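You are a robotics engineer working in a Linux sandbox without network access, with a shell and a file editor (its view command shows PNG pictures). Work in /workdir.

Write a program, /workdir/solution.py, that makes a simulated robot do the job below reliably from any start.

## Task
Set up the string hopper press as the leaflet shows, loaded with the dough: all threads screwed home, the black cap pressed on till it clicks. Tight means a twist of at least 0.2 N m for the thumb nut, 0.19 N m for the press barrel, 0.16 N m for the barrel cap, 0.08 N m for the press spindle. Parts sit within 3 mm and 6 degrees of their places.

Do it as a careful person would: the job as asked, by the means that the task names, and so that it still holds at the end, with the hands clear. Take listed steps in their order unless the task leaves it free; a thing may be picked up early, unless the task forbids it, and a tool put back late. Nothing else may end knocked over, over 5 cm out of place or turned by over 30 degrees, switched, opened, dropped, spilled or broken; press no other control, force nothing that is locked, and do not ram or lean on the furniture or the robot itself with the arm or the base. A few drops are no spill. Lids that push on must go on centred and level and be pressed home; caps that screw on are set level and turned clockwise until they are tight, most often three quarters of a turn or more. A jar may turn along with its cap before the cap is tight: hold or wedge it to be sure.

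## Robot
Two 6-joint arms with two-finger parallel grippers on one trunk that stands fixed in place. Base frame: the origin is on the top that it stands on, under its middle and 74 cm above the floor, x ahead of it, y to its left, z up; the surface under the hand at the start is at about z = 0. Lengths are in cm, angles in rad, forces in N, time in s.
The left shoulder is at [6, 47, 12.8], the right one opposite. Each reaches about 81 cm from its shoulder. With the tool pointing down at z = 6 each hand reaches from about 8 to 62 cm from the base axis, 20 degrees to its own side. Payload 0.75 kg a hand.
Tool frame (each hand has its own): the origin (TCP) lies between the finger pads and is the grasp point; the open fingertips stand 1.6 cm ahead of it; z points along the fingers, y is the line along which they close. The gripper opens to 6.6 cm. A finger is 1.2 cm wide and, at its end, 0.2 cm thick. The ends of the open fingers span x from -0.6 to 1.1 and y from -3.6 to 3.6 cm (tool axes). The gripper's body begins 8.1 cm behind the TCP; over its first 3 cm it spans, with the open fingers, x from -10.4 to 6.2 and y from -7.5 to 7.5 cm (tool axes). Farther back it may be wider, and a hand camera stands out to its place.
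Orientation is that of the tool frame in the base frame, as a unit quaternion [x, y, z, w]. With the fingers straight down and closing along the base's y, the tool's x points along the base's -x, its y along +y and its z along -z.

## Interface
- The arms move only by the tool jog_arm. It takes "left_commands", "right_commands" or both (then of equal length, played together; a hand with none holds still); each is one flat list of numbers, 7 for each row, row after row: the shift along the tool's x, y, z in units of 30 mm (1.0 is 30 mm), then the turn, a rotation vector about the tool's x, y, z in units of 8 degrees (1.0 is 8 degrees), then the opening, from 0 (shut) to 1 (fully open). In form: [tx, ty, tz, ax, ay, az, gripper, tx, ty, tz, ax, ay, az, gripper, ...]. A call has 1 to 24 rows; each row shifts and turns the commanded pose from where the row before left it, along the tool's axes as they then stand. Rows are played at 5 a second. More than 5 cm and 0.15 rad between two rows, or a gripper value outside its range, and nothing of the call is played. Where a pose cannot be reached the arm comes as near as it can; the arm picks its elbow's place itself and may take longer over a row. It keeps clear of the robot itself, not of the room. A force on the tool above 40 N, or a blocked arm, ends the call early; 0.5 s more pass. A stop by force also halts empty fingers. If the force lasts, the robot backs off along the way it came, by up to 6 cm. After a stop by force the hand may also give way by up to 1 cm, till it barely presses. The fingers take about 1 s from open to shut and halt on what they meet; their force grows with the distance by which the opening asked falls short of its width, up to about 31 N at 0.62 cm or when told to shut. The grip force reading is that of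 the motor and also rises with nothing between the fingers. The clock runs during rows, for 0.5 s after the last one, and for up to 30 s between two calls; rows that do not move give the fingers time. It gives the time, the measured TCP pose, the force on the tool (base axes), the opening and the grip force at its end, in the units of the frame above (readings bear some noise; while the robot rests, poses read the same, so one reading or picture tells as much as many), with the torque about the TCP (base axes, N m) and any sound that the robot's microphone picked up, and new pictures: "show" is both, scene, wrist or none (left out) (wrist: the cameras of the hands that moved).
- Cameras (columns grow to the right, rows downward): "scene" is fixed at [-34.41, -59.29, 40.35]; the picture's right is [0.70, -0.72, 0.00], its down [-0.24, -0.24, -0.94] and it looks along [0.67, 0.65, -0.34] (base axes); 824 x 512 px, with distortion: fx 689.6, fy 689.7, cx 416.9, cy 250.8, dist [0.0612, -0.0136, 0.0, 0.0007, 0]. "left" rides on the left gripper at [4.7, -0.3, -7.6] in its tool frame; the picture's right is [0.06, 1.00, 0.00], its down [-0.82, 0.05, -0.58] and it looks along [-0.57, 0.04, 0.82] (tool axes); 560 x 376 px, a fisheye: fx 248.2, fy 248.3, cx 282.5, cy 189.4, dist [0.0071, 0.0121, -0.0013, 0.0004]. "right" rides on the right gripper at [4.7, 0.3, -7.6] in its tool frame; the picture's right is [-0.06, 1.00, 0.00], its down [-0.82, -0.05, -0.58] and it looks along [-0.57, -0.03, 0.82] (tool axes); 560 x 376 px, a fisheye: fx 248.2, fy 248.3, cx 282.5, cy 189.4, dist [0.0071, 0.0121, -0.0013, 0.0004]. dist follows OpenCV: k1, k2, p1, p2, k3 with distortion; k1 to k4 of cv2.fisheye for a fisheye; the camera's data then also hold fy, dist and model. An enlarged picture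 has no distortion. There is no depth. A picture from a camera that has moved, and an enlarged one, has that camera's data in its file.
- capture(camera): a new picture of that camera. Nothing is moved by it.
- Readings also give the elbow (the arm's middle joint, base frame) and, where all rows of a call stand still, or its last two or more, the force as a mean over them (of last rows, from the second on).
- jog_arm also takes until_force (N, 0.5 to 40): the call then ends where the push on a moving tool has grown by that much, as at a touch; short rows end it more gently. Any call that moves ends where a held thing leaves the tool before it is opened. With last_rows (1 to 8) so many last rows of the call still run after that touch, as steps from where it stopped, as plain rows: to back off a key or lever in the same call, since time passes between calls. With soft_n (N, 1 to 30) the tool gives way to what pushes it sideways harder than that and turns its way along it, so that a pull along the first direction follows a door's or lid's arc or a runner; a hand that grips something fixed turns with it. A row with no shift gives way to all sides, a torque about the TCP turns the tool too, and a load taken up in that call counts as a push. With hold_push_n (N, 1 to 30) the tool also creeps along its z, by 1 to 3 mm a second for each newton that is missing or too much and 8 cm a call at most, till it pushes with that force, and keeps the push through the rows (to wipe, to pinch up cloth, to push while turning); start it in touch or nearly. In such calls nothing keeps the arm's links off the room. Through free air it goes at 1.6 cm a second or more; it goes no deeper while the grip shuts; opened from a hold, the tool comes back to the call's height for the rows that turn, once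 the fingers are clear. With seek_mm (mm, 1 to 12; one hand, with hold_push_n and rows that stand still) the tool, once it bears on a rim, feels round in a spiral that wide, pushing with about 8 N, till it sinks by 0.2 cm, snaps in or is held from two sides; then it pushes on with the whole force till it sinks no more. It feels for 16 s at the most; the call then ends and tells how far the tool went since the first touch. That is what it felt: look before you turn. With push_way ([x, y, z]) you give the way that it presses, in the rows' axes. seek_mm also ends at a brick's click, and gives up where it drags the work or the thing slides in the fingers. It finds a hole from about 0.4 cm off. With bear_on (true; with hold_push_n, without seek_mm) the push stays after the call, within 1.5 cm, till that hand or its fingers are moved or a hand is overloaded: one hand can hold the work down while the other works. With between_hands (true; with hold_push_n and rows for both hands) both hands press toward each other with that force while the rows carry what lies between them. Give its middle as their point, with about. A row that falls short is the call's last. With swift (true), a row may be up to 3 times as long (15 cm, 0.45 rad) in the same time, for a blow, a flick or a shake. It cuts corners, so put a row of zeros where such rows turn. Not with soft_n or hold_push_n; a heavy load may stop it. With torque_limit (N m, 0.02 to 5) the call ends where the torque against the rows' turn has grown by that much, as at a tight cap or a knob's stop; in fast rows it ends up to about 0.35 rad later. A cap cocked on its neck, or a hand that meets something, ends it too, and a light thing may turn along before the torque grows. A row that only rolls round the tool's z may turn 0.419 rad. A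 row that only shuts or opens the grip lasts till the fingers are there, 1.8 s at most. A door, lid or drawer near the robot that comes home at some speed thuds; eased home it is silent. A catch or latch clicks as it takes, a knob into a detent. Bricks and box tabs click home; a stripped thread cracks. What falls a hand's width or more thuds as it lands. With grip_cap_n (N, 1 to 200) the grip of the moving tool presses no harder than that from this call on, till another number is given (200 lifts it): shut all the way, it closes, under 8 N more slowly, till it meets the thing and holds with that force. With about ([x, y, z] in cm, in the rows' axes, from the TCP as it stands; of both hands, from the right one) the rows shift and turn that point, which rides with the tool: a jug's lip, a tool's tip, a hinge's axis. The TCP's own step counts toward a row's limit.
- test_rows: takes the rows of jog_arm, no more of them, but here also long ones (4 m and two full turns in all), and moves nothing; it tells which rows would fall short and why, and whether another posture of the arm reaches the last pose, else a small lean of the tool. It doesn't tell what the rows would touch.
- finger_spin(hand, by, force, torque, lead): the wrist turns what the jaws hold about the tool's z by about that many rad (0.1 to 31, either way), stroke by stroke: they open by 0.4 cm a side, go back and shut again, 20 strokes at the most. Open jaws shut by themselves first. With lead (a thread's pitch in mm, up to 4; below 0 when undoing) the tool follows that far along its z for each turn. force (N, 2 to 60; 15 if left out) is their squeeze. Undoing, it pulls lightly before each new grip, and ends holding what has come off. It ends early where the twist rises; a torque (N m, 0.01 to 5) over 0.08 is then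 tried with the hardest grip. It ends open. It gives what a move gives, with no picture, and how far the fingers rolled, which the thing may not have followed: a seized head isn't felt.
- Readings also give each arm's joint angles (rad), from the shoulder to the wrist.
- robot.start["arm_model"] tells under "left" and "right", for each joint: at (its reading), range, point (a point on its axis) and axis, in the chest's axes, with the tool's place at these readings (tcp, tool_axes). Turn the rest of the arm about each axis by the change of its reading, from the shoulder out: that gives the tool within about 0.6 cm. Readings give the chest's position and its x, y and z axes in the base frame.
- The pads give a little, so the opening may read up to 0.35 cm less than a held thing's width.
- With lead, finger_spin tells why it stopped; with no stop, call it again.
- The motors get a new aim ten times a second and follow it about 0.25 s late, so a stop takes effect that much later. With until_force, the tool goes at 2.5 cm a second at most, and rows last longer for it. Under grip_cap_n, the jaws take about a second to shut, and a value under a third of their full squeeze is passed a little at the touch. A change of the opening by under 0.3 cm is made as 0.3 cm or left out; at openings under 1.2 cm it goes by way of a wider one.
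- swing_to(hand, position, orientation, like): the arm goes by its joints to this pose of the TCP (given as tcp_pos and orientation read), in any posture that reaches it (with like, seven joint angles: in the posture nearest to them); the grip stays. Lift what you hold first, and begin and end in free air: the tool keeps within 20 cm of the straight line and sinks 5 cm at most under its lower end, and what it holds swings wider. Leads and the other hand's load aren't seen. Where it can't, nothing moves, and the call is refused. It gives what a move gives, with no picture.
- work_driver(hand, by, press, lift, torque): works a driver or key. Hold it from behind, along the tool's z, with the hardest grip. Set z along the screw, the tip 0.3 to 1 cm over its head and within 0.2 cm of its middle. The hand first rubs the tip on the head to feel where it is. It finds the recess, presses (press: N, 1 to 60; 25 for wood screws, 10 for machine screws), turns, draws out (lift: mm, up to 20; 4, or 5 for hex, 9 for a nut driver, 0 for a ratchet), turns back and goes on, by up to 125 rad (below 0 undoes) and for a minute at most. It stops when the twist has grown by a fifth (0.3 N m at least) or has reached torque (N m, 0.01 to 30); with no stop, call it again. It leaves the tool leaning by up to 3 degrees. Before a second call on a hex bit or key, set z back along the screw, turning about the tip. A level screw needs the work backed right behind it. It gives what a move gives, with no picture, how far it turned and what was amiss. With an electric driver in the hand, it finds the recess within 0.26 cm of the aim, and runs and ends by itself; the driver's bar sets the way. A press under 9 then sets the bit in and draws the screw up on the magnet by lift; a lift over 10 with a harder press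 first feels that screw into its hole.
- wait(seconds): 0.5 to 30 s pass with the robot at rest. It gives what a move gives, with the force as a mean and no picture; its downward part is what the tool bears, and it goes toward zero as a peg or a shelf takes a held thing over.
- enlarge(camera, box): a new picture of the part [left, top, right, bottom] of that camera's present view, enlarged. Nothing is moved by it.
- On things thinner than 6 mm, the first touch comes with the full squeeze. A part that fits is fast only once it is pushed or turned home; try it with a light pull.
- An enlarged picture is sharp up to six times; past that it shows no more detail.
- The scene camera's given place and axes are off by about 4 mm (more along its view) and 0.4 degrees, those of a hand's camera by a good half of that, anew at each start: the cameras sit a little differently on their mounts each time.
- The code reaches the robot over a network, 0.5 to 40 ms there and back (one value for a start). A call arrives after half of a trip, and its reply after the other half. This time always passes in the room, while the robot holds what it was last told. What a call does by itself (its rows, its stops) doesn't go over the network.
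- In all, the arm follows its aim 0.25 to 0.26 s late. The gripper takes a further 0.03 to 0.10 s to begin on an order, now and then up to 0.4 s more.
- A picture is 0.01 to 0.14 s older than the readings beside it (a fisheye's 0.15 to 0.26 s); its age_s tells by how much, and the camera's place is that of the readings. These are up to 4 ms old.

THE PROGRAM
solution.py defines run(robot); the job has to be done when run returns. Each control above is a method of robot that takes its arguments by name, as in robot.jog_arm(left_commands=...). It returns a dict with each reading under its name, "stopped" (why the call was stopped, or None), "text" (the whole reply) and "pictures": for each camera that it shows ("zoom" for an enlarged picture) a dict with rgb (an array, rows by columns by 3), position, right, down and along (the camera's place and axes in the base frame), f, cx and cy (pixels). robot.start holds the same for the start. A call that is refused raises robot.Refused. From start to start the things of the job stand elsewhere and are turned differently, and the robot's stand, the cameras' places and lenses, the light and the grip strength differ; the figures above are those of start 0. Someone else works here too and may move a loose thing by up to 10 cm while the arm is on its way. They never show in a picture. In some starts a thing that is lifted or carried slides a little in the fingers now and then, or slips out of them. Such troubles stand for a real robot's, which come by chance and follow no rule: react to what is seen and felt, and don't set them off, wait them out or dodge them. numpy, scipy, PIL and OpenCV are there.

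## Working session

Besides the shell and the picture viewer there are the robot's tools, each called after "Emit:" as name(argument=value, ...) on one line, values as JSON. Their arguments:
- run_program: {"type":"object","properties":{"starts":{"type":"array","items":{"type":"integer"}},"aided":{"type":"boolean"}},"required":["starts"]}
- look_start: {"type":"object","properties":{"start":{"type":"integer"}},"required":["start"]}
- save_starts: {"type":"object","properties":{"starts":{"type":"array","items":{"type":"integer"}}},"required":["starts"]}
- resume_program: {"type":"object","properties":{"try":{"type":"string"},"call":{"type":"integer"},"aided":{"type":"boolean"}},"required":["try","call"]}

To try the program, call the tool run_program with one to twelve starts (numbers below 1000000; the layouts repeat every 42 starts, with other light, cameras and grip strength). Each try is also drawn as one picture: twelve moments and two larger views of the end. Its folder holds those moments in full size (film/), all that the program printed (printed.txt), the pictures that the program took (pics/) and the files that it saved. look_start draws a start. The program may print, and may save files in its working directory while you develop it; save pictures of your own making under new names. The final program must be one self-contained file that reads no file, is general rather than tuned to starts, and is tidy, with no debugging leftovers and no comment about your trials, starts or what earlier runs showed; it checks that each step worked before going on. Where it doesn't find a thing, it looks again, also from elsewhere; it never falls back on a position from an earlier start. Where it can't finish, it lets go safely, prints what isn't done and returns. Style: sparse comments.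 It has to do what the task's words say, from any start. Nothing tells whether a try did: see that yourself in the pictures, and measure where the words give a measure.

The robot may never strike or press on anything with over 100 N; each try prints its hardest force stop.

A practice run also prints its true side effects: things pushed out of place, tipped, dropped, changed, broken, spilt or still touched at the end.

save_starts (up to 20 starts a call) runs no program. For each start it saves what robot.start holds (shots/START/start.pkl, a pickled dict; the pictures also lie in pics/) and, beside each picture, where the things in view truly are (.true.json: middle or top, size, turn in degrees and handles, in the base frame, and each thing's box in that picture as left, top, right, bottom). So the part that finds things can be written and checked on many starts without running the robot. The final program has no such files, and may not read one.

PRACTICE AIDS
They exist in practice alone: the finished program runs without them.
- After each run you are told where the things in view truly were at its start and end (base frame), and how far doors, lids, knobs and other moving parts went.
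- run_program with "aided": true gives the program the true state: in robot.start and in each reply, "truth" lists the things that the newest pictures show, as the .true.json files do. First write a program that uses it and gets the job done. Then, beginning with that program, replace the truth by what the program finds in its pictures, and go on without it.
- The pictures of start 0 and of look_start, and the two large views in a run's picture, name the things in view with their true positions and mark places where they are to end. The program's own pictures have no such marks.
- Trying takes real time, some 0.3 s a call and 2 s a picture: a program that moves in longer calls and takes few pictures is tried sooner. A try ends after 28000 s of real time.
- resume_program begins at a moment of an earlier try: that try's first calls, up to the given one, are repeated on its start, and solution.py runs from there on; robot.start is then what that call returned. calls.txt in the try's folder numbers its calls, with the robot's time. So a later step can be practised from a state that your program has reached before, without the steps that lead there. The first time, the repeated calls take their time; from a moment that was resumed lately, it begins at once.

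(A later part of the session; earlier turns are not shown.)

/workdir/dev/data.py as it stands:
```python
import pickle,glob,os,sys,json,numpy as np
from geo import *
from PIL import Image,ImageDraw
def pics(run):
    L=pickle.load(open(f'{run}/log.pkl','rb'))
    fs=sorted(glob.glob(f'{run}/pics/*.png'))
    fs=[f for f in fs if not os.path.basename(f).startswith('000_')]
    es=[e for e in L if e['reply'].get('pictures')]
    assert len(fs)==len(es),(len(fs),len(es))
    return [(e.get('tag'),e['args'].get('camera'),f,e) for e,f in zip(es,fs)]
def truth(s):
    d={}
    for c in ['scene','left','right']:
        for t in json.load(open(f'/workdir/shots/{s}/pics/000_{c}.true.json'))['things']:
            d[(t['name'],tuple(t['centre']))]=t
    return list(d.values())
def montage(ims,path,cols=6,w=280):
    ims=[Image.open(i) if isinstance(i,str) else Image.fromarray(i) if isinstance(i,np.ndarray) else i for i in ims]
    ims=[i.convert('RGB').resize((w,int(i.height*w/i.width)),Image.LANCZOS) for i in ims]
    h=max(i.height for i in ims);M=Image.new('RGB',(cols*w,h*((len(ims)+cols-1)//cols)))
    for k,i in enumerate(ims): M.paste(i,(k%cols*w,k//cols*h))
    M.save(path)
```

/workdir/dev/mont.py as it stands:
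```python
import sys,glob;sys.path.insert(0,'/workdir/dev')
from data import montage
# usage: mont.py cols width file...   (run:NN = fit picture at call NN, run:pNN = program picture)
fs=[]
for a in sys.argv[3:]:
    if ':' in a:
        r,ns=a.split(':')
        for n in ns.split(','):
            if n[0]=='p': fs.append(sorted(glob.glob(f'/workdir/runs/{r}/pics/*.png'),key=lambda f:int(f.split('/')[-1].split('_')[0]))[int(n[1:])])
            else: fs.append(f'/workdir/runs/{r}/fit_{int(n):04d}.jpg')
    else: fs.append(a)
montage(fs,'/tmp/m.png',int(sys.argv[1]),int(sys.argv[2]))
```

Emit:
run_program(starts=[1,4,5,9,12,15,20,21], aided=true)

```text
start 1: the program ran to its end; ended at 824 s after 725 calls; force stops 0; side effects: none; picture: runs/027_start1/film.png
truly, at the start (base frame, cm): press base middle [35.8, -4.1, 4.5], turned -97.0 degrees; steel saucer middle [28.7, 37.9, 1.9], turned -122.0 degrees; press bridge middle [46.0, 27.5, 2.6], turned -90.0 degrees; steel disc middle [33.5, -45.3, 1.4], turned -25.0 degrees; star disc middle [9.0, 21.7, 0.6], turned -31.0 degrees; ribbon disc middle [13.5, 31.7, 0.6], turned -40.0 degrees; noodle disc middle [27.3, 14.4, 1.5], turned -69.0 degrees; dough roll middle [15.9, -35.9, 1.6], turned 88.0 degrees; press piston middle [24.5, -44.8, 2.3], turned -167.0 degrees; hand wheel middle [47.1, -33.5, 1.7], turned -175.0 degrees; thumb nut middle [34.6, 22.1, 1.8], turned 117.0 degrees; thumb nut middle [43.4, 13.1, 1.8], turned -167.0 degrees; press barrel middle [39.1, -23.1, 3.6], turned 157.0 degrees; barrel cap middle [20.6, -23.1, 2.6], turned 145.0 degrees; press spindle middle [21.2, -30.8, 2.2], turned -106.0 degrees; wheel cap middle [28.0, -23.4, 1.7], turned 62.0 degrees
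truly, at the end (base frame, cm): press base middle [20.4, -3.2, 4.5], turned -106.0 degrees; steel saucer middle [22.5, -3.9, 3.2], turned 0.0 degrees; press bridge middle [22.7, -3.9, 7.7], turned -106.0 degrees; steel disc middle [33.5, -45.3, 1.4], turned -25.0 degrees; star disc middle [16.3, 4.9, 2.8], turned -47.0 degrees; ribbon disc middle [14.4, -1.6, 2.8], turned 74.0 degrees; noodle disc middle [12.6, -7.9, 2.8], turned -106.0 degrees; dough roll middle [15.9, -35.9, 1.6], turned 88.0 degrees; press piston middle [24.5, -44.8, 2.3], turned -167.0 degrees; hand wheel middle [47.1, -33.5, 1.7], turned -175.0 degrees; thumb nut middle [23.5, 1.9, 8.7], turned -38.0 degrees; thumb nut middle [43.4, 13.1, 1.8], turned -167.0 degrees; press barrel middle [39.1, -23.1, 3.6], turned 157.0 degrees; barrel cap middle [20.6, -23.1, 2.6], turned 145.0 degrees; press spindle middle [21.2, -30.8, 2.2], turned -106.0 degrees; wheel cap middle [28.0, -23.4, 1.7], turned 62.0 degrees
gave up first nut

start 4: the program ran to its end; ended at 1987 s after 1761 calls; force stops 0; side effects: none; picture: runs/027_start4/film.png
truly, at the start (base frame, cm): press base middle [34.6, -3.5, 4.5], turned -88.0 degrees; steel saucer middle [35.5, 29.5, 1.9], turned -146.0 degrees; press bridge middle [46.0, 27.5, 2.6], turned -90.0 degrees; steel disc middle [30.8, -43.3, 1.5], turned 15.0 degrees; star disc middle [20.1, 15.3, 1.3], turned 176.0 degrees; ribbon disc middle [21.3, 23.5, 1.5], turned 72.0 degrees; noodle disc middle [12.0, 33.7, 0.6], turned 111.0 degrees; dough roll middle [24.8, -21.9, 3.3], turned -57.0 degrees; press piston middle [38.1, -44.1, 2.3], turned 79.0 degrees; hand wheel middle [34.3, -24.2, 1.7], turned -96.0 degrees; thumb nut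 middle [32.6, 19.7, 1.8], turned -81.0 degrees; thumb nut middle [47.9, 10.1, 1.8], turned 43.0 degrees; press barrel middle [45.4, -24.4, 3.6], turned -179.0 degrees; barrel cap middle [43.8, -32.3, 2.6], turned 87.0 degrees; press spindle middle [22.3, -41.2, 2.2], turned -26.0 degrees; wheel cap middle [43.1, -17.5, 1.0], turned 174.0 degrees
truly, at the end (base frame, cm): press base middle [16.2, -2.2, 4.5], turned -102.0 degrees; steel saucer middle [18.6, -2.7, 3.2], turned -67.0 degrees; press bridge middle [18.6, -2.8, 7.7], turned -102.0 degrees; star disc middle [11.5, 5.5, 2.8], turned -162.0 degrees; ribbon disc middle [10.1, -1.0, 2.8], turned -102.0 degrees; noodle disc middle [8.7, -7.5, 2.8], turned -102.0 degrees; dough roll middle [18.6, -2.7, 10.6], turned -83.0 degrees; hand wheel middle [18.6, -2.8, 22.5], turned 6.0 degrees; thumb nut middle [20.1, 4.3, 8.4], turned 81.0 degrees; thumb nut middle [17.0, -9.8, 8.4], turned 64.0 degrees; press barrel middle [18.6, -2.8, 11.8], turned -39.0 degrees; barrel cap middle [18.6, -2.8, 16.5], turned -18.0 degrees; press spindle middle [18.6, -2.8, 20.1], turned -85.0 degrees; wheel cap middle [18.6, -2.8, 24.1], turned -173.0 degrees; barrel board middle [34.0, -31.8, 1.7], turned -93.0 degrees; bridge board middle [35.5, 24.0, 1.0], turned -90.0 degrees

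start 5: the program ran to its end; ended at 1838 s after 1633 calls; force stops 0; side effects: none; picture: runs/027_start5/film.png
truly, at the start (base frame, cm): press base middle [37.8, -3.7, 4.5], turned 4.0 degrees; steel saucer middle [34.6, 37.9, 1.9], turned 68.0 degrees; press bridge middle [46.0, 27.5, 2.6], turned -90.0 degrees; steel disc middle [39.3, -32.1, 1.5], turned 77.0 degrees; star disc middle [15.3, 26.8, 0.6], turned -180.0 degrees; ribbon disc middle [14.9, 36.5, 0.6], turned -42.0 degrees; noodle disc middle [7.0, 14.2, 0.6], turned -110.0 degrees; dough roll middle [46.8, -19.7, 3.3], turned -54.0 degrees; press piston middle [24.3, -44.6, 2.3], turned -166.0 degrees; hand wheel middle [35.3, -22.4, 1.7], turned 151.0 degrees; thumb nut middle [24.7, 39.0, 1.0], turned -87.0 degrees; thumb nut middle [31.0, 17.1, 1.8], turned 165.0 degrees; press barrel middle [50.2, -34.7, 3.3], turned 148.0 degrees; barrel cap middle [33.7, -43.7, 2.6], turned -64.0 degrees; press spindle middle [25.5, -37.9, 2.2], turned 73.0 degrees; wheel cap middle [19.4, -30.8, 1.2], turned -35.0 degrees
truly, at the end (base frame, cm): press base middle [20.7, -5.0, 4.5], turned 22.0 degrees; steel saucer middle [19.9, -2.8, 3.2], turned 166.0 degrees; press bridge middle [19.8, -2.8, 7.7], turned -157.0 degrees; steel disc middle [19.8, -2.8, 8.4], turned 117.0 degrees; star disc middle [17.0, -13.4, 2.8], turned 22.0 degrees; ribbon disc middle [23.2, -10.8, 2.8], turned -159.0 degrees; noodle disc middle [29.2, -8.2, 2.8], turned -97.0 degrees; dough roll middle [19.9, -2.7, 10.6], turned -19.0 degrees; hand wheel middle [19.8, -2.9, 22.5], turned -80.0 degrees; thumb nut middle [26.5, -0.1, 8.4], turned 46.0 degrees; thumb nut middle [13.2, -5.5, 8.4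], turned -130.0 degrees; press barrel middle [19.8, -2.8, 11.8], turned 7.0 degrees; barrel cap middle [19.8, -2.8, 16.5], turned 156.0 degrees; press spindle middle [19.8, -2.8, 20.1], turned -81.0 degrees; wheel cap middle [19.8, -2.8, 24.1], turned -60.0 degrees; barrel board middle [35.5, -31.5, 1.7], turned -90.0 degrees

start 9: the program ran to its end; ended at 2112 s after 1790 calls; force stops 0; side effects: none; picture: runs/027_start9/film.png
truly, at the start (base frame, cm): press base middle [33.1, 5.9, 4.5], turned 9.0 degrees; steel saucer middle [35.1, 48.3, 1.9], turned 15.0 degrees; press bridge middle [46.0, 37.5, 2.6], turned -90.0 degrees; steel disc middle [25.3, -8.7, 1.5], turned 79.0 degrees; star disc middle [15.3, 20.9, 0.6], turned -24.0 degrees; ribbon disc middle [27.0, 24.9, 1.5], turned 174.0 degrees; noodle disc middle [4.2, 30.2, 0.6], turned 168.0 degrees; dough roll middle [41.8, -39.5, 1.6], turned 179.0 degrees; press piston middle [21.7, -31.6, 2.3], turned -31.0 degrees; hand wheel middle [35.2, -16.5, 1.7], turned -90.0 degrees; thumb nut middle [30.4, 35.4, 1.8], turned 1.0 degrees; thumb nut middle [35.9, 21.3, 1.8], turned 62.0 degrees; press barrel middle [45.7, -17.0, 3.6], turned 128.0 degrees; barrel cap middle [29.0, -27.5, 2.6], turned 170.0 degrees; press spindle middle [39.5, -6.8, 1.5], turned 21.0 degrees; wheel cap middle [51.5, -32.2, 1.2], turned 46.0 degrees
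truly, at the end (base frame, cm): press base middle [17.8, 4.3, 4.5], turned 10.0 degrees; steel saucer middle [17.5, 6.6, 3.2], turned 175.0 degrees; press bridge middle [17.4, 6.8, 7.7], turned -169.0 degrees; star disc middle [12.6, -3.0, 2.8], turned 11.0 degrees; ribbon disc middle [19.0, -1.6, 2.8], turned -169.0 degrees; noodle disc middle [25.5, -0.6, 2.8], turned 131.0 degrees; hand wheel middle [17.4, 6.7, 22.5], turned 42.0 degrees; thumb nut middle [10.3, 5.4, 8.4], turned -77.0 degrees; thumb nut middle [24.5, 8.0, 8.4], turned 169.0 degrees; press barrel middle [17.4, 6.8, 11.8], turned -60.0 degrees; barrel cap middle [17.4, 6.8, 16.5], turned -137.0 degrees; press spindle middle [17.4, 6.8, 20.1], turned 127.0 degrees; wheel cap middle [17.4, 6.8, 24.1], turned 151.0 degrees; bridge board middle [35.5, 34.0, 1.0], turned -90.0 degrees; barrel board middle [35.5, -21.5, 1.7], turned -90.0 degrees; press leaflet middle [63.2, 8.0, 13.3], turned -89.0 degrees

start 12: the program ran to its end; ended at 2000 s after 1804 calls; force stops 0; side effects: none; picture: runs/027_start12/film.png
truly, at the start (base frame, cm): press base middle [35.5, 6.8, 4.5], turned -90.0 degrees; steel saucer middle [31.5, 41.4, 1.9], turned -171.0 degrees; press bridge middle [41.0, 37.5, 2.6], turned -90.0 degrees; steel disc middle [20.9, -9.8, 1.5], turned 33.0 degrees; star disc middle [-0.4, 22.9, 0.6], turned -155.0 degrees; ribbon disc middle [18.7, 44.1, 1.5], turned -49.0 degrees; noodle disc middle [9.3, 27.8, 0.6], turned 135.0 degrees; dough roll middle [20.5, -24.3, 3.3], turned -21.0 degrees; press piston middle [44.6, -31.6, 2.3], turned -27.0 degrees; hand wheel middle [30.2, -16.5, 1.7], turned -90.0 degrees; thumb nut middle [29.6, 32.5, 1.8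], turned 128.0 degrees; thumb nut middle [40.8, 22.2, 1.8], turned -32.0 degrees; press barrel middle [41.0, -16.7, 3.6], turned 96.0 degrees; barrel cap middle [28.2, -36.3, 2.3], turned 129.0 degrees; press spindle middle [31.0, -26.8, 2.2], turned -179.0 degrees; wheel cap middle [10.6, -9.6, 1.0], turned 112.0 degrees
truly, at the end (base frame, cm): press base middle [21.2, 5.7, 4.5], turned -97.0 degrees; steel saucer middle [23.4, 5.6, 3.2], turned -148.0 degrees; press bridge middle [23.6, 5.5, 7.7], turned -97.0 degrees; star disc middle [15.9, 12.9, 2.8], turned -157.0 degrees; ribbon disc middle [15.2, 6.5, 2.8], turned -96.0 degrees; noodle disc middle [14.3, -0.1, 2.8], turned 143.0 degrees; hand wheel middle [23.7, 5.5, 22.5], turned 44.0 degrees; thumb nut middle [24.4, 12.6, 8.4], turned -127.0 degrees; thumb nut middle [22.8, -1.7, 8.4], turned 64.0 degrees; press barrel middle [23.6, 5.5, 11.8], turned -3.0 degrees; barrel cap middle [23.6, 5.5, 16.5], turned -87.0 degrees; press spindle middle [23.7, 5.5, 20.1], turned -48.0 degrees; wheel cap middle [23.7, 5.5, 24.1], turned 150.0 degrees; bridge board middle [30.5, 34.0, 1.0], turned -90.0 degrees; barrel board middle [30.5, -21.5, 1.7], turned -90.0 degrees; press leaflet middle [57.4, 3.4, 13.3], turned -90.0 degrees

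start 15: the program ran to its end; ended at 1784 s after 1756 calls; force stops 0; side effects: none; picture: runs/027_start15/film.png
truly, at the start (base frame, cm): press base middle [32.9, 6.4, 4.5], turned -97.0 degrees; steel saucer middle [25.6, 48.6, 1.8], turned -141.0 degrees; press bridge middle [41.0, 37.5, 2.6], turned -90.0 degrees; steel disc middle [14.6, -32.0, 1.5], turned 155.0 degrees; star disc middle [7.6, 22.9, 0.6], turned -77.0 degrees; ribbon disc middle [3.4, 29.4, 0.6], turned 78.0 degrees; noodle disc middle [22.9, 28.4, 1.5], turned -29.0 degrees; dough roll middle [15.8, -22.6, 3.3], turned 117.0 degrees; press piston middle [22.0, -31.2, 2.3], turned 26.0 degrees; hand wheel middle [27.6, -14.4, 1.7], turned 42.0 degrees; thumb nut middle [32.0, 30.8, 1.8], turned 92.0 degrees; thumb nut middle [35.9, 25.1, 1.8], turned 72.0 degrees; press barrel middle [33.2, -28.7, 3.6], turned 16.0 degrees; barrel cap middle [43.2, -21.0, 2.6], turned -163.0 degrees; press spindle middle [42.0, -28.7, 2.2], turned -144.0 degrees; wheel cap middle [41.0, -35.7, 1.7], turned 102.0 degrees
truly, at the end (base frame, cm): press base middle [15.4, 0.9, 4.5], turned -88.0 degrees; steel saucer middle [17.9, 1.0, 3.2], turned -19.0 degrees; press bridge middle [17.9, 1.0, 7.7], turned 92.0 degrees; star disc middle [9.0, 7.2, 2.8], turned -88.0 degrees; ribbon disc middle [9.2, 0.6, 2.8], turned 93.0 degrees; noodle disc middle [9.6, -6.0, 2.8], turned -87.0 degrees; hand wheel middle [17.9, 0.9, 22.5], turned 180.0 degrees; thumb nut middle [17.5, 8.2, 8.4], turned -24.0 degrees; thumb nut middle [18.1, -6.2, 8.4], turned -63.0 degrees; press barrel middle [17.9, 1.0, 11.8], turned -98.0 degrees; barrel cap middle [17.9, 1.0, 16.5], turned -18.0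 degrees; press spindle middle [17.9, 1.0, 20.1], turned -90.0 degrees; wheel cap middle [17.9, 1.0, 24.1], turned 117.0 degrees; bridge board middle [30.5, 34.0, 1.0], turned -90.0 degrees; barrel board middle [28.8, -22.9, 1.7], turned -87.0 degrees; press leaflet middle [57.3, 6.1, 13.3], turned -88.0 degrees

start 20: the program ran to its end; ended at 2006 s after 1702 calls; force stops 0; side effects: none; picture: runs/027_start20/film.png
truly, at the start (base frame, cm): press base middle [35.6, 6.6, 4.5], turned 7.0 degrees; steel saucer middle [33.7, 48.9, 1.7], turned -78.0 degrees; press bridge middle [46.0, 37.5, 2.6], turned -90.0 degrees; steel disc middle [24.2, -8.9, 1.5], turned 84.0 degrees; star disc middle [4.0, 27.0, 0.6], turned 62.0 degrees; ribbon disc middle [22.3, 45.0, 1.5], turned -60.0 degrees; noodle disc middle [15.7, 23.0, 0.6], turned -155.0 degrees; dough roll middle [24.9, -19.0, 3.3], turned 146.0 degrees; press piston middle [19.0, -34.0, 2.0], turned 127.0 degrees; hand wheel middle [30.0, -29.3, 1.7], turned -107.0 degrees; thumb nut middle [38.3, 32.5, 1.8], turned 155.0 degrees; thumb nut middle [41.6, 24.4, 1.8], turned -52.0 degrees; press barrel middle [43.8, -11.7, 5.2], turned 93.0 degrees; barrel cap middle [44.2, -20.5, 2.6], turned 93.0 degrees; press spindle middle [48.0, -26.4, 2.3], turned 122.0 degrees; wheel cap middle [41.1, -28.7, 1.7], turned -177.0 degrees
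truly, at the end (base frame, cm): press base middle [17.2, 3.4, 4.5], turned 27.0 degrees; steel saucer middle [16.2, 5.7, 3.2], turned 89.0 degrees; press bridge middle [16.2, 5.6, 7.7], turned -154.0 degrees; star disc middle [14.2, -5.0, 2.8], turned 147.0 degrees; ribbon disc middle [20.1, -2.1, 2.8], turned -154.0 degrees; noodle disc middle [26.0, 0.9, 2.8], turned 146.0 degrees; press piston middle [16.2, 5.7, 14.4], turned -6.0 degrees; hand wheel middle [30.0, -29.3, 1.7], turned -107.0 degrees; thumb nut middle [9.7, 2.4, 8.4], turned -152.0 degrees; thumb nut middle [22.6, 8.8, 8.4], turned 30.0 degrees; press barrel middle [16.2, 5.6, 11.8], turned 159.0 degrees; barrel cap middle [16.2, 5.6, 16.5], turned 140.0 degrees; press spindle middle [47.8, -26.2, 2.2], turned 123.0 degrees; wheel cap middle [41.1, -28.7, 1.7], turned -177.0 degrees; bridge board middle [35.5, 34.0, 1.0], turned -90.0 degrees; barrel board middle [34.5, -21.0, 1.7], turned -87.0 degrees
gave up spindle

start 21: the program ran to its end; ended at 1806 s after 1618 calls; force stops 0; side effects: none; picture: runs/027_start21/film.png
truly, at the start (base frame, cm): press base middle [31.6, 1.6, 4.5], turned -90.0 degrees; steel saucer middle [29.1, 42.8, 1.9], turned 171.0 degrees; press bridge middle [40.6, 32.5, 2.6], turned -94.0 degrees; steel disc middle [14.5, -32.8, 1.1], turned -130.0 degrees; star disc middle [12.7, 21.0, 1.1], turned 26.0 degrees; ribbon disc middle [21.3, 24.3, 1.5], turned 71.0 degrees; noodle disc middle [8.8, 31.8, 0.6], turned -122.0 degrees; dough roll middle [17.9, -24.4, 3.3], turned 80.0 degrees; press piston middle [24.1, -32.0, 2.3], turned 11.0 degrees; hand wheel middle [36.2, -16.3, 1.7], turned 10.0 degrees; thumb nut middle [27.8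, 25.3, 1.8], turned -126.0 degrees; thumb nut middle [39.8, 15.8, 1.8], turned 174.0 degrees; press barrel middle [37.0, -40.3, 3.3], turned -41.0 degrees; barrel cap middle [36.9, -30.7, 2.6], turned 92.0 degrees; press spindle middle [21.4, -40.9, 1.5], turned -44.0 degrees; wheel cap middle [27.0, -17.9, 1.7], turned -23.0 degrees
truly, at the end (base frame, cm): press base middle [16.8, 2.3, 4.5], turned -83.0 degrees; steel saucer middle [19.2, 2.5, 3.2], turned -121.0 degrees; press bridge middle [19.2, 2.6, 7.7], turned -83.0 degrees; star disc middle [9.8, 8.1, 2.8], turned 37.0 degrees; ribbon disc middle [10.6, 1.4, 2.8], turned 97.0 degrees; noodle disc middle [11.3, -5.1, 2.8], turned -83.0 degrees; hand wheel middle [19.2, 2.6, 22.5], turned 60.0 degrees; thumb nut middle [18.2, 9.7, 8.4], turned 96.0 degrees; thumb nut middle [20.1, -4.6, 8.4], turned -93.0 degrees; press barrel middle [19.2, 2.6, 11.8], turned -109.0 degrees; barrel cap middle [19.2, 2.6, 16.5], turned -65.0 degrees; press spindle middle [19.2, 2.6, 20.1], turned -116.0 degrees; wheel cap middle [19.2, 2.6, 24.1], turned 11.0 degrees; bridge board middle [29.8, 29.8, 1.0], turned -94.0 degrees; barrel board middle [30.6, -26.4, 1.7], turned -90.0 degrees
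```

```bash
cd /workdir; for s in 1 4 5 9 12 15 20 21; do echo "== $s"; grep -E "TROUBLE|GAVE|DONE|relay|!!|Error" runs/027_start$s/log.txt | cut -c1-150 | head -30; done
```

```text
== 1
  549 #514 TROUBLE the saucer does not sit right
  728 #653 TROUBLE the first nut is not seen between the fingers
  742 #663 TROUBLE the first nut is not seen between the fingers
  755 #673 TROUBLE the first nut is not seen between the fingers
  768 #683 TROUBLE the first nut is not seen between the fingers
  780 #693 TROUBLE the first nut is not seen between the fingers
  793 #703 TROUBLE the first nut is not seen between the fingers
  806 #713 TROUBLE the first nut is not seen between the fingers
  818 #723 TROUBLE the first nut is not seen between the fingers
  818 #723 GAVE UP the first nut is not seen between the fingers
== 4
  807 #761 relay l [36.  0.  0.] [0. 0. 1.]
 1571 #1437 relay r [ 24.46 -40.04   1.52] [0.85 0.49 0.17]
 1887 #1686 relay r [ 38.  -22.    0.9] [0. 0. 1.]
 1977 #1754   !!  ['heard: snap']
 1982 #1760 DONE
== 5
 1050 #925 TROUBLE the steel disc does not sit right
 1828 #1626   !!  ['heard: snap']
 1833 #1632 DONE
== 9
 1243 #1096 TROUBLE the dough is not seen in the hand
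 2081 #1764 TROUBLE the black cap does not click
 2102 #1783   !!  ['heard: snap']
 2106 #1789 DONE
== 12
  467 #494 TROUBLE the fingers missed the saucer
  500 #516 TROUBLE the fingers missed the saucer
  810 #770 TROUBLE the second nut is not where it was
 1196 #1071   !! stopped in row 7 (left hand): the arm was blocked; the commanded pose is now the measured  []
 1196 #1071 TROUBLE the left arm was stopped: stopped in row 7 (left hand): the arm was blocked; the commanded pose is now the mea
 1881 #1718 relay r [ 19.19 -14.     1.9 ] [1. 0. 0.]
 1987 #1796   !!  ['heard: snap']
 1992 #1802 DONE
== 15
 1774 #1749   !!  ['heard: snap']
 1778 #1755 DONE
== 20
  678 #586 TROUBLE the saucer does not sit right
  711 #612   !! stopped in row 6 (right hand): the held thing left the tool; the commanded pose is now the []
  711 #612 TROUBLE the right arm was stopped: stopped in row 6 (right hand): the held thing left the tool; the commanded pose is 
 1808 #1604 TROUBLE no arm can take the spindle
 1836 #1618 TROUBLE no arm can take the spindle
 1865 #1632 TROUBLE no arm can take the spindle
 1892 #1646 TROUBLE no arm can take the spindle
 1921 #1660 TROUBLE no arm can take the spindle
 1949 #1674 TROUBLE no arm can take the spindle
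 1977 #1688 TROUBLE no arm can take the spindle
 2005 #1702 TROUBLE no arm can take the spindle
 2005 #1702 GAVE UP no arm can take the spindle
== 21
  613 #587 TROUBLE the first nut has slid in the fingers
 1107 #1036 TROUBLE the place for the part is not seen
 1796 #1611   !!  ['heard: snap']
 1801 #1617 DONE
```

```bash
cd /workdir && sed -n '/===== saucer/,/#673/p' runs/027_start1/log.txt | cut -c1-170; echo; sed -n '/===== spindle/,/#1620/p' runs/027_start20/log.txt | cut -c1-170; grep found runs/027_start20/log.txt | grep spindle;  grep -E "board|anchor" runs/027_start20/log.txt
```

```text
  463 #448 ===== saucer
  463 #448 SAVED saucer tests 133 cpu 109 rss 563
  478 #460 study saucer l 0.53 n1115 [0.16 0.1  0.1 ] [-0.   0.1 -0.2] ERR [-0.72  0.27  0.18] tilt 0/0
  489 #465 saucer l 0.74 n392 [ 0.01 -0.11 -0.1 ] [-0.  -0.3  0. ] ERR [-0.71  0.16  0.08] tilt 0/0
  497 #472 grip l off [ 0.11 -0.03  0.04] [ 0.1 -0.1  0. ] gap 0.13 sq 33.2 F [ 0.  0. -0.]
  500 #475 held saucer l 0.82 n257 [-0.02  0.25 -0.07] [ 1.9 -0.2  0.2] 
  500 #475 held saucer l 0.84 n257 [-0.03  0.26 -0.09] [ 1.9 -0.   0.3] 
  505 #479 station l 0.62 n663 [ 0.1  -0.05  0.16] [-0.1 -0.4  0.1] ERR [-0.32  0.18  0.05] tilt 0/0 dyaw 2
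  505 #480 mate l 0.65 n650 [ 0.02  0.05 -0.  ] [ 0.1  0.  -0. ] 
  505 #481 held saucer l 0.85 n268 [0.   0.02 0.01] [ 0.4  0.4 -0.1] 
  505 #481 held saucer l 0.85 n269 [-0.05  0.02  0.01] [0.4 0.5 0.6] 
  518 #492 held saucer l 0.85 n269 [-0.   -0.    0.01] [ 0.2 -0.  -0. ] 
  518 #492 held saucer l 0.85 n269 [-0.   -0.    0.01] [ 0.3 -0.  -0. ] 
  520 #493 sink l off [-0.1  -0.14 -0.14] [-0.4 -0.2  0.1] gap 0.11 sq 32.8 F [-2.  8.  1.] 0.05
  524 #498 station l 0.62 n554 [ 0.08 -0.   -0.1 ] [0.3 0.  0.1] ERR [-0.24  0.15 -0.05] tilt 0/0 dyaw 2
  524 #499 mate l 0.54 n551 [-0.01  0.08 -0.02] [0.1 0.  0. ] 
  524 #499 seat saucer l 0.88 n355 [-0.19 -0.19  0.01] [-0.1  0.1 -0. ] ERR [ 0.28  0.14 -0.05] tilt 0/0
  524 #499 verify l [1.05 0.05 0.02 0.  ] [ 0.22 -0.14  0.02]
  538 #505 station r 0.48 n519 [-0.05 -0.07  0.15] [-0.4  0.3 -0.2] ERR [-0.28  0.19  0.08] tilt 0/0 dyaw 2
  538 #506 mate r 0.52 n988 [-0.01  0.    0.1 ] [-0.   0.1 -0. ] 
  538 #506 seat saucer r 0.76 n400 [-0.18 -0.18  0.01] [-0.1 -0.1  0. ] ERR [0.23 0.1  0.19] tilt 0/0
  543 #509 station r 0.55 n476 [ 0.02 -0.03 -0.11] [0.3 0.1 0.3] ERR [-0.26  0.15  0.08] tilt 0/0 dyaw 2
  543 #510 mate r 0.58 n780 [-0.01  0.12  0.09] [-0.   0.1 -0.3] 
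  543 #510 seat saucer r 0.72 n448 [-0.18 -0.21  0.03] [-0.2 -0.2  0. ] ERR [0.25 0.17 0.17] tilt 0/0
  549 #513 station r 0.54 n448 [ 0.03 -0.07 -0.02] [ 0.1 -0.6  0.3] ERR [-0.28  0.21  0.15] tilt 0/0 dyaw 2
  549 #514 mate r 0.62 n439 [0.06 0.01 0.02] [-0.1  0.  -0.3] 
  549 #514 seat saucer r 0.89 n524 [-0.19 -0.19  0.01] [-0.3  0.1  0. ] ERR [0.31 0.14 0.18] tilt 0/0
  549 #514 verify l [1.05 0.05 0.02 0.  ] [ 0.22 -0.14  0.02]
  549 #514 verify l [1.02 0.04 0.04 0.  ] [ 0.22 -0.13  0.01]
  549 #514 verify l [1.1  0.1  0.06 0.  ] [ 0.24 -0.13  0.03]
  549 #514 verify l [1.05 0.05 0.06 0.  ] [ 0.22 -0.14  0.01]
  549 #514 verify l [1.05 0.05 0.06 0.  ] [ 0.22 -0.14  0.01]
  549 #514 TROUBLE the saucer does not sit right
  559 #522 study saucer r 0.57 n1328 [-0.02 -0.07 -0.01] [   0.    -0.2 -120.8] ERR [0.29 0.07 0.17] tilt 0/0
  573 #527 saucer l 0.87 n296 [ 0.    0.12 -0.24] [ 0.2 -0.1  0. ] ERR [ 0.29  0.18 -0.06] tilt 0/0
  581 #534 grip l off [-0.19 -0.17  0.03] [-0.  -0.  -0.2] gap 0.13 sq 32.7 F [ 2. -3.  0.]
  584 #537 held saucer l 0.86 n273 [ 0.02  0.09 -0.03] [2.3 0.  1.3] 
  584 #537 held saucer l 0.86 n274 [ 0.06  0.09 -0.02] [ 2.3 -0.   0.8] 
  587 #541 station l 0.60 n642 [-0.13 -0.05 -0.19] [-0.1 -0.1  0.1] ERR [-0.35  0.19 -0.01] tilt 0/0 dyaw 2
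  587 #542 mate l 0.63 n653 [0.04 0.01 0.05] [ 0.1  0.  -0. ] 
  587 #543 held saucer l 0.83 n272 [0.   0.   0.01] [ 0.1  0.1 -0.1] 
  587 #543 held saucer l 0.84 n270 [-0.05  0.    0.01] [0.2 0.3 0.6] 
  601 #556 held saucer l 0.84 n271 [ 0.  0. -0.] [ 0.1 -0.   0. ] 
  601 #556 held saucer l 0.85 n270 [-0.05  0.   -0.  ] [0.1 0.1 0.7] 
  603 #557 sink l off [-0.13 -0.01 -0.13] [-0.1  0.3  0. ] gap 0.11 sq 33.3 F [ 1. -2.  8.] 0.05
  608 #562 station l 0.62 n577 [ 0.11  0.02 -0.07] [ 0.2 -0.1 -0.1] ERR [-0.25  0.19 -0.08] tilt 0/0 dyaw 2
  608 #563 mate l 0.58 n565 [-0.    0.07 -0.02] [0.1 0.  0.1] 
  608 #563 seat saucer l 0.88 n346 [-0.19 -0.07  0.01] [-0.1 -0.  -0. ] ERR [ 0.27  0.19 -0.08] tilt 0/0
  608 #563 verify l [0.8  0.04 0.03 0.  ] [ 0.11 -0.17  0.01]
  608 #563 verify l [0.8  0.04 0.03 0.  ] [ 0.11 -0.17  0.01]
  608 #563 verify l [0.8  0.04 0.03 0.  ] [ 0.11 -0.17  0.01]
  608 #563 ===== bridge
  608 #563 SAVED bridge tests 138 cpu 120 rss 563
  622 #571 study bridge l 0.51 n1020 [-0.17  0.06 -0.09] [-0.3  0.4  0.1] ERR [-0.51  0.68  0.06] tilt 0/0 dyaw 2
  634 #576 bridge l 0.73 n456 [ 0.   -0.09  0.07] [-0.1 -0.1 -0.3] ERR [-0.5   0.59  0.13] tilt 0/0 dyaw 1
  639 #580 grip l off [-0.1   0.13 -0.08] [ 0.2 -0.1  0. ] gap 5.56 sq 32.7 F [ 5. -2.  0.]
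  642 #583 held bridge l 0.73 n551 [-0.    0.    0.02] [-0.3 -0.3 -0. ] 
  642 #583 held bridge l 0.73 n551 [-0.    0.    0.02] [-0.4 -0.3 -0. ] 
  647 #586 station l 0.56 n376 [-0.01 -0.21  0.16] [-0.3  0.  -0.1] ERR [-0.26  0.06  0.07] tilt 0/0 dyaw 2
  647 #587 mate l 0.72 n128 [ 0.    0.01 -0.03] [-0.  -0.  -0.1] 
  647 #588 held bridge l 0.61 n546 [-0.    0.01  0.01] [-0.2 -0.1 -0.3] 
  647 #588 held bridge l 0.61 n546 [-0.    0.01  0.01] [-0.2 -0.1 -0.2] 
  653 #594 held bridge l 0.62 n548 [ 0. -0. -0.] [ 0. -0. -0.] 
  653 #594 held bridge l 0.62 n548 [ 0. -0. -0.] [ 0. -0. -0.] 
  658 #598 sink l off [ 0.01 -0.04 -0.14] [0.3 0.2 0.1] gap 5.56 sq 32.6 F [ 2. -8. 12.] 0.05
  663 #603 station l 0.46 n437 [-0.12 -0.01 -0.13] [-0.3 -0.2 -0.5] ERR [-0.39  0.07 -0.07] tilt 0/0 dyaw 1
  663 #604 mate l 0.51 n618 [ 0.03  0.01 -0.03] [ 0.  -0.   0.3] 
  663 #604 seat bridge l 0.68 n421 [ 0.14 -0.08 -0.02] [-0.2 -0.1  0.2] ERR [ 0.16 -0.03 -0.09] tilt 1/0 dyaw 2
  663 #604 verify l [0.31 0.04 0.05 0.04] [ 0.04  0.15 -0.02]
  663 #604 verify l [0.31 0.04 0.05 0.04] [ 0.04  0.15 -0.02]
  663 #604 verify l [0.31 0.04 0.05 0.04] [ 0.04  0.15 -0.02]
  663 #604 ===== first nut
  663 #604 SAVED first nut tests 138 cpu 124 rss 563
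  676 #612 study first nut l 0.42 n262 [ 0.07 -0.    0.56] [ 0.1 -0.2 -0. ] ERR [-0.35  0.38  0.16] tilt 0/0
  686 #617 first nut l 0.47 n194 [ 0.    0.03 -0.11] [ 0.1 -0.1 -0. ] ERR [-0.35  0.4   0.05] tilt 0/0
  697 #627 grip l off [-0.1  -0.18  0.01] [ 0.2 -0.1 -0.1] gap 2.70 sq 33.4 F [-2.  3. -1.]
  700 #630 held first nut l 0.36 n134 [-0.09  0.    0.07] [-0.1  0.9  0. ] 
  700 #630 held first nut l 0.36 n142 [-0.31  0.    0.01] [  0.1 -38.6   0.2] 
  704 #633 station l 0.54 n423 [0.06 0.07 0.1 ] [ 0.6  0.7 -0.1] ERR [-0.25  0.08  0.  ] tilt 1/0 dyaw 1
  704 #634 mate l 0.74 n117 [-0.05  0.11  0.02] [-0.  -0.   0.1] 
  704 #635 held first nut l 0.36 n139 [-0.    0.   -0.01] [-0.1  0.3 -0. ] 
  704 #635 held first nut l 0.37 n139 [-0.01  0.   -0.01] [-0.1  0.4 -0. ] 
  708 #639 held first nut l 0.34 n139 [ 0.    0.01 -0.  ] [-0.  -0.  -0.4] 
  708 #639 held first nut l 0.33 n139 [-0.01  0.01  0.01] [ 0.1 -0.1 -0.3] 
  711 #640 sink l off [-0.04 -0.27  0.56] [-1.  -0.1  0. ] gap 2.70 sq 33.4 F [ 0. -2. 13.] 0.05
  712 #641 sink l off [-0.08 -0.39  0.33] [-1.4 -0.3 -0.1] gap 2.70 sq 33.5 F [-2.  1.  8.] 0.3
  718 #644 stroke [0.] z 10.45 q5 0.17 T 0.00 gap 2.70 sq 34 [-1. -3.  3.]
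  722 #646 stroke [1.] z 10.26 q5 2.36 T -0.03 gap 2.70 sq 33 [ 1. -3.  2.]
  722 #646 height [0.8  0.77] z 10.26 q5 2.36 T -0.03 gap 2.70 sq 33 [ 1. -3.  2.]
  728 #653 regrip l 0.11 n374 [-0.08 -0.18 -0.34] [-0. -0.  0.] 
  728 #653 TROUBLE the first nut is not seen between the fingers
  739 #659 station l 0.47 n662 [ 0.09 -0.06 -0.02] [-0.1 -0.1 -0.5] ERR [-0.27  0.13 -0.02] tilt 0/0 dyaw 1
  742 #663 regrip l 0.09 n396 [-0.03 -0.05  0.  ] [-0. -0.  0.] 
  742 #663 TROUBLE the first nut is not seen between the fingers
  752 #669 station l 0.48 n654 [-0.03 -0.02  0.02] [-0.  -0.1 -0.1] ERR [-0.31  0.11  0.  ] tilt 0/0 dyaw 1
  755 #673 regrip l 0.10 n384 [-0.22  0.07 -0.09] [-0. -0.  0.] 

 1781 #1589 ===== spindle
 1781 #1589 SAVED spindle tests 240 cpu 148 rss 475
 1798 #1598 study spindle r 0.44 n525 [-0.07  0.21 -0.89] [-5.8 -7.3  0.4] ERR [ 0.2   0.14 -0.08] tilt 81/80
 1808 #1604 TROUBLE no arm can take the spindle
 1827 #1612 study spindle r 0.53 n513 [ 0.06 -0.02  0.22] [ 0.8 -1.2  0.2] ERR [0.26 0.12 0.13] tilt 81/80
 1836 #1618 TROUBLE no arm can take the spindle
 1855 #1626 study spindle r 0.38 n506 [-0.06 -0.01 -0.15] [0.9 0.5 0. ] ERR [ 0.2   0.11 -0.09] tilt 82/80
 1865 #1632 TROUBLE no arm can take the spindle
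 1883 #1640 study spindle r 0.52 n511 [0.01 0.02 0.25] [-1.2 -0.5 -0.1] ERR [0.2  0.14 0.25] tilt 80/80
 1892 #1646 TROUBLE no arm can take the spindle
 1911 #1654 study spindle r 0.53 n506 [ 0.01  0.   -0.01] [ 0.4 -0.2  0. ] ERR [0.21 0.13 0.22] tilt 81/80
 1921 #1660 TROUBLE no arm can take the spindle
 1940 #1668 study spindle r 0.54 n526 [ 0.05 -0.03 -0.27] [-0.4 -0.2 -0.2] ERR [ 0.25  0.1  -0.02] tilt 80/80
 1949 #1674 TROUBLE no arm can take the spindle
 1968 #1682 study spindle r 0.41 n509 [-0.07  0.03 -0.  ] [-0.1  2.  -0. ] ERR [ 0.2   0.14 -0.09] tilt 81/80
 1977 #1688 TROUBLE no arm can take the spindle
 1996 #1696 study spindle r 0.42 n508 [ 0.07 -0.01 -0.07] [-1.  -0.7 -0.1] ERR [ 0.25  0.14 -0.07] tilt 80/80
 2005 #1702 TROUBLE no arm can take the spindle
 2005 #1702 GAVE UP no arm can take the spindle
  339 #242 found spindle 1.18 [ 48. -26.   2.] ERR [0.09 0.08 0.07] tilt 89/89
  186 #152 board l 0.71 n634 [ 0.19  0.05 -0.02] [-0.  -0.   0.6] 
  186 #152 board r 0.77 n698 [-0.33  0.52 -0.  ] [ 0.  -0.   3.2] 
  348 #244 anchor [-0.48  0.39] yaw -0.3 bridge [[46.0, 37.5, 2.6]] lost []
```

```bash
cd /workdir && python dev/mont.py 3 520 027_start1:630,635,639,653,663,634 && cp /tmp/m.png /tmp/m1.png && python dev/mont.py 3 520 027_start20:1598,1612,1640
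```

```text
(no output)
```

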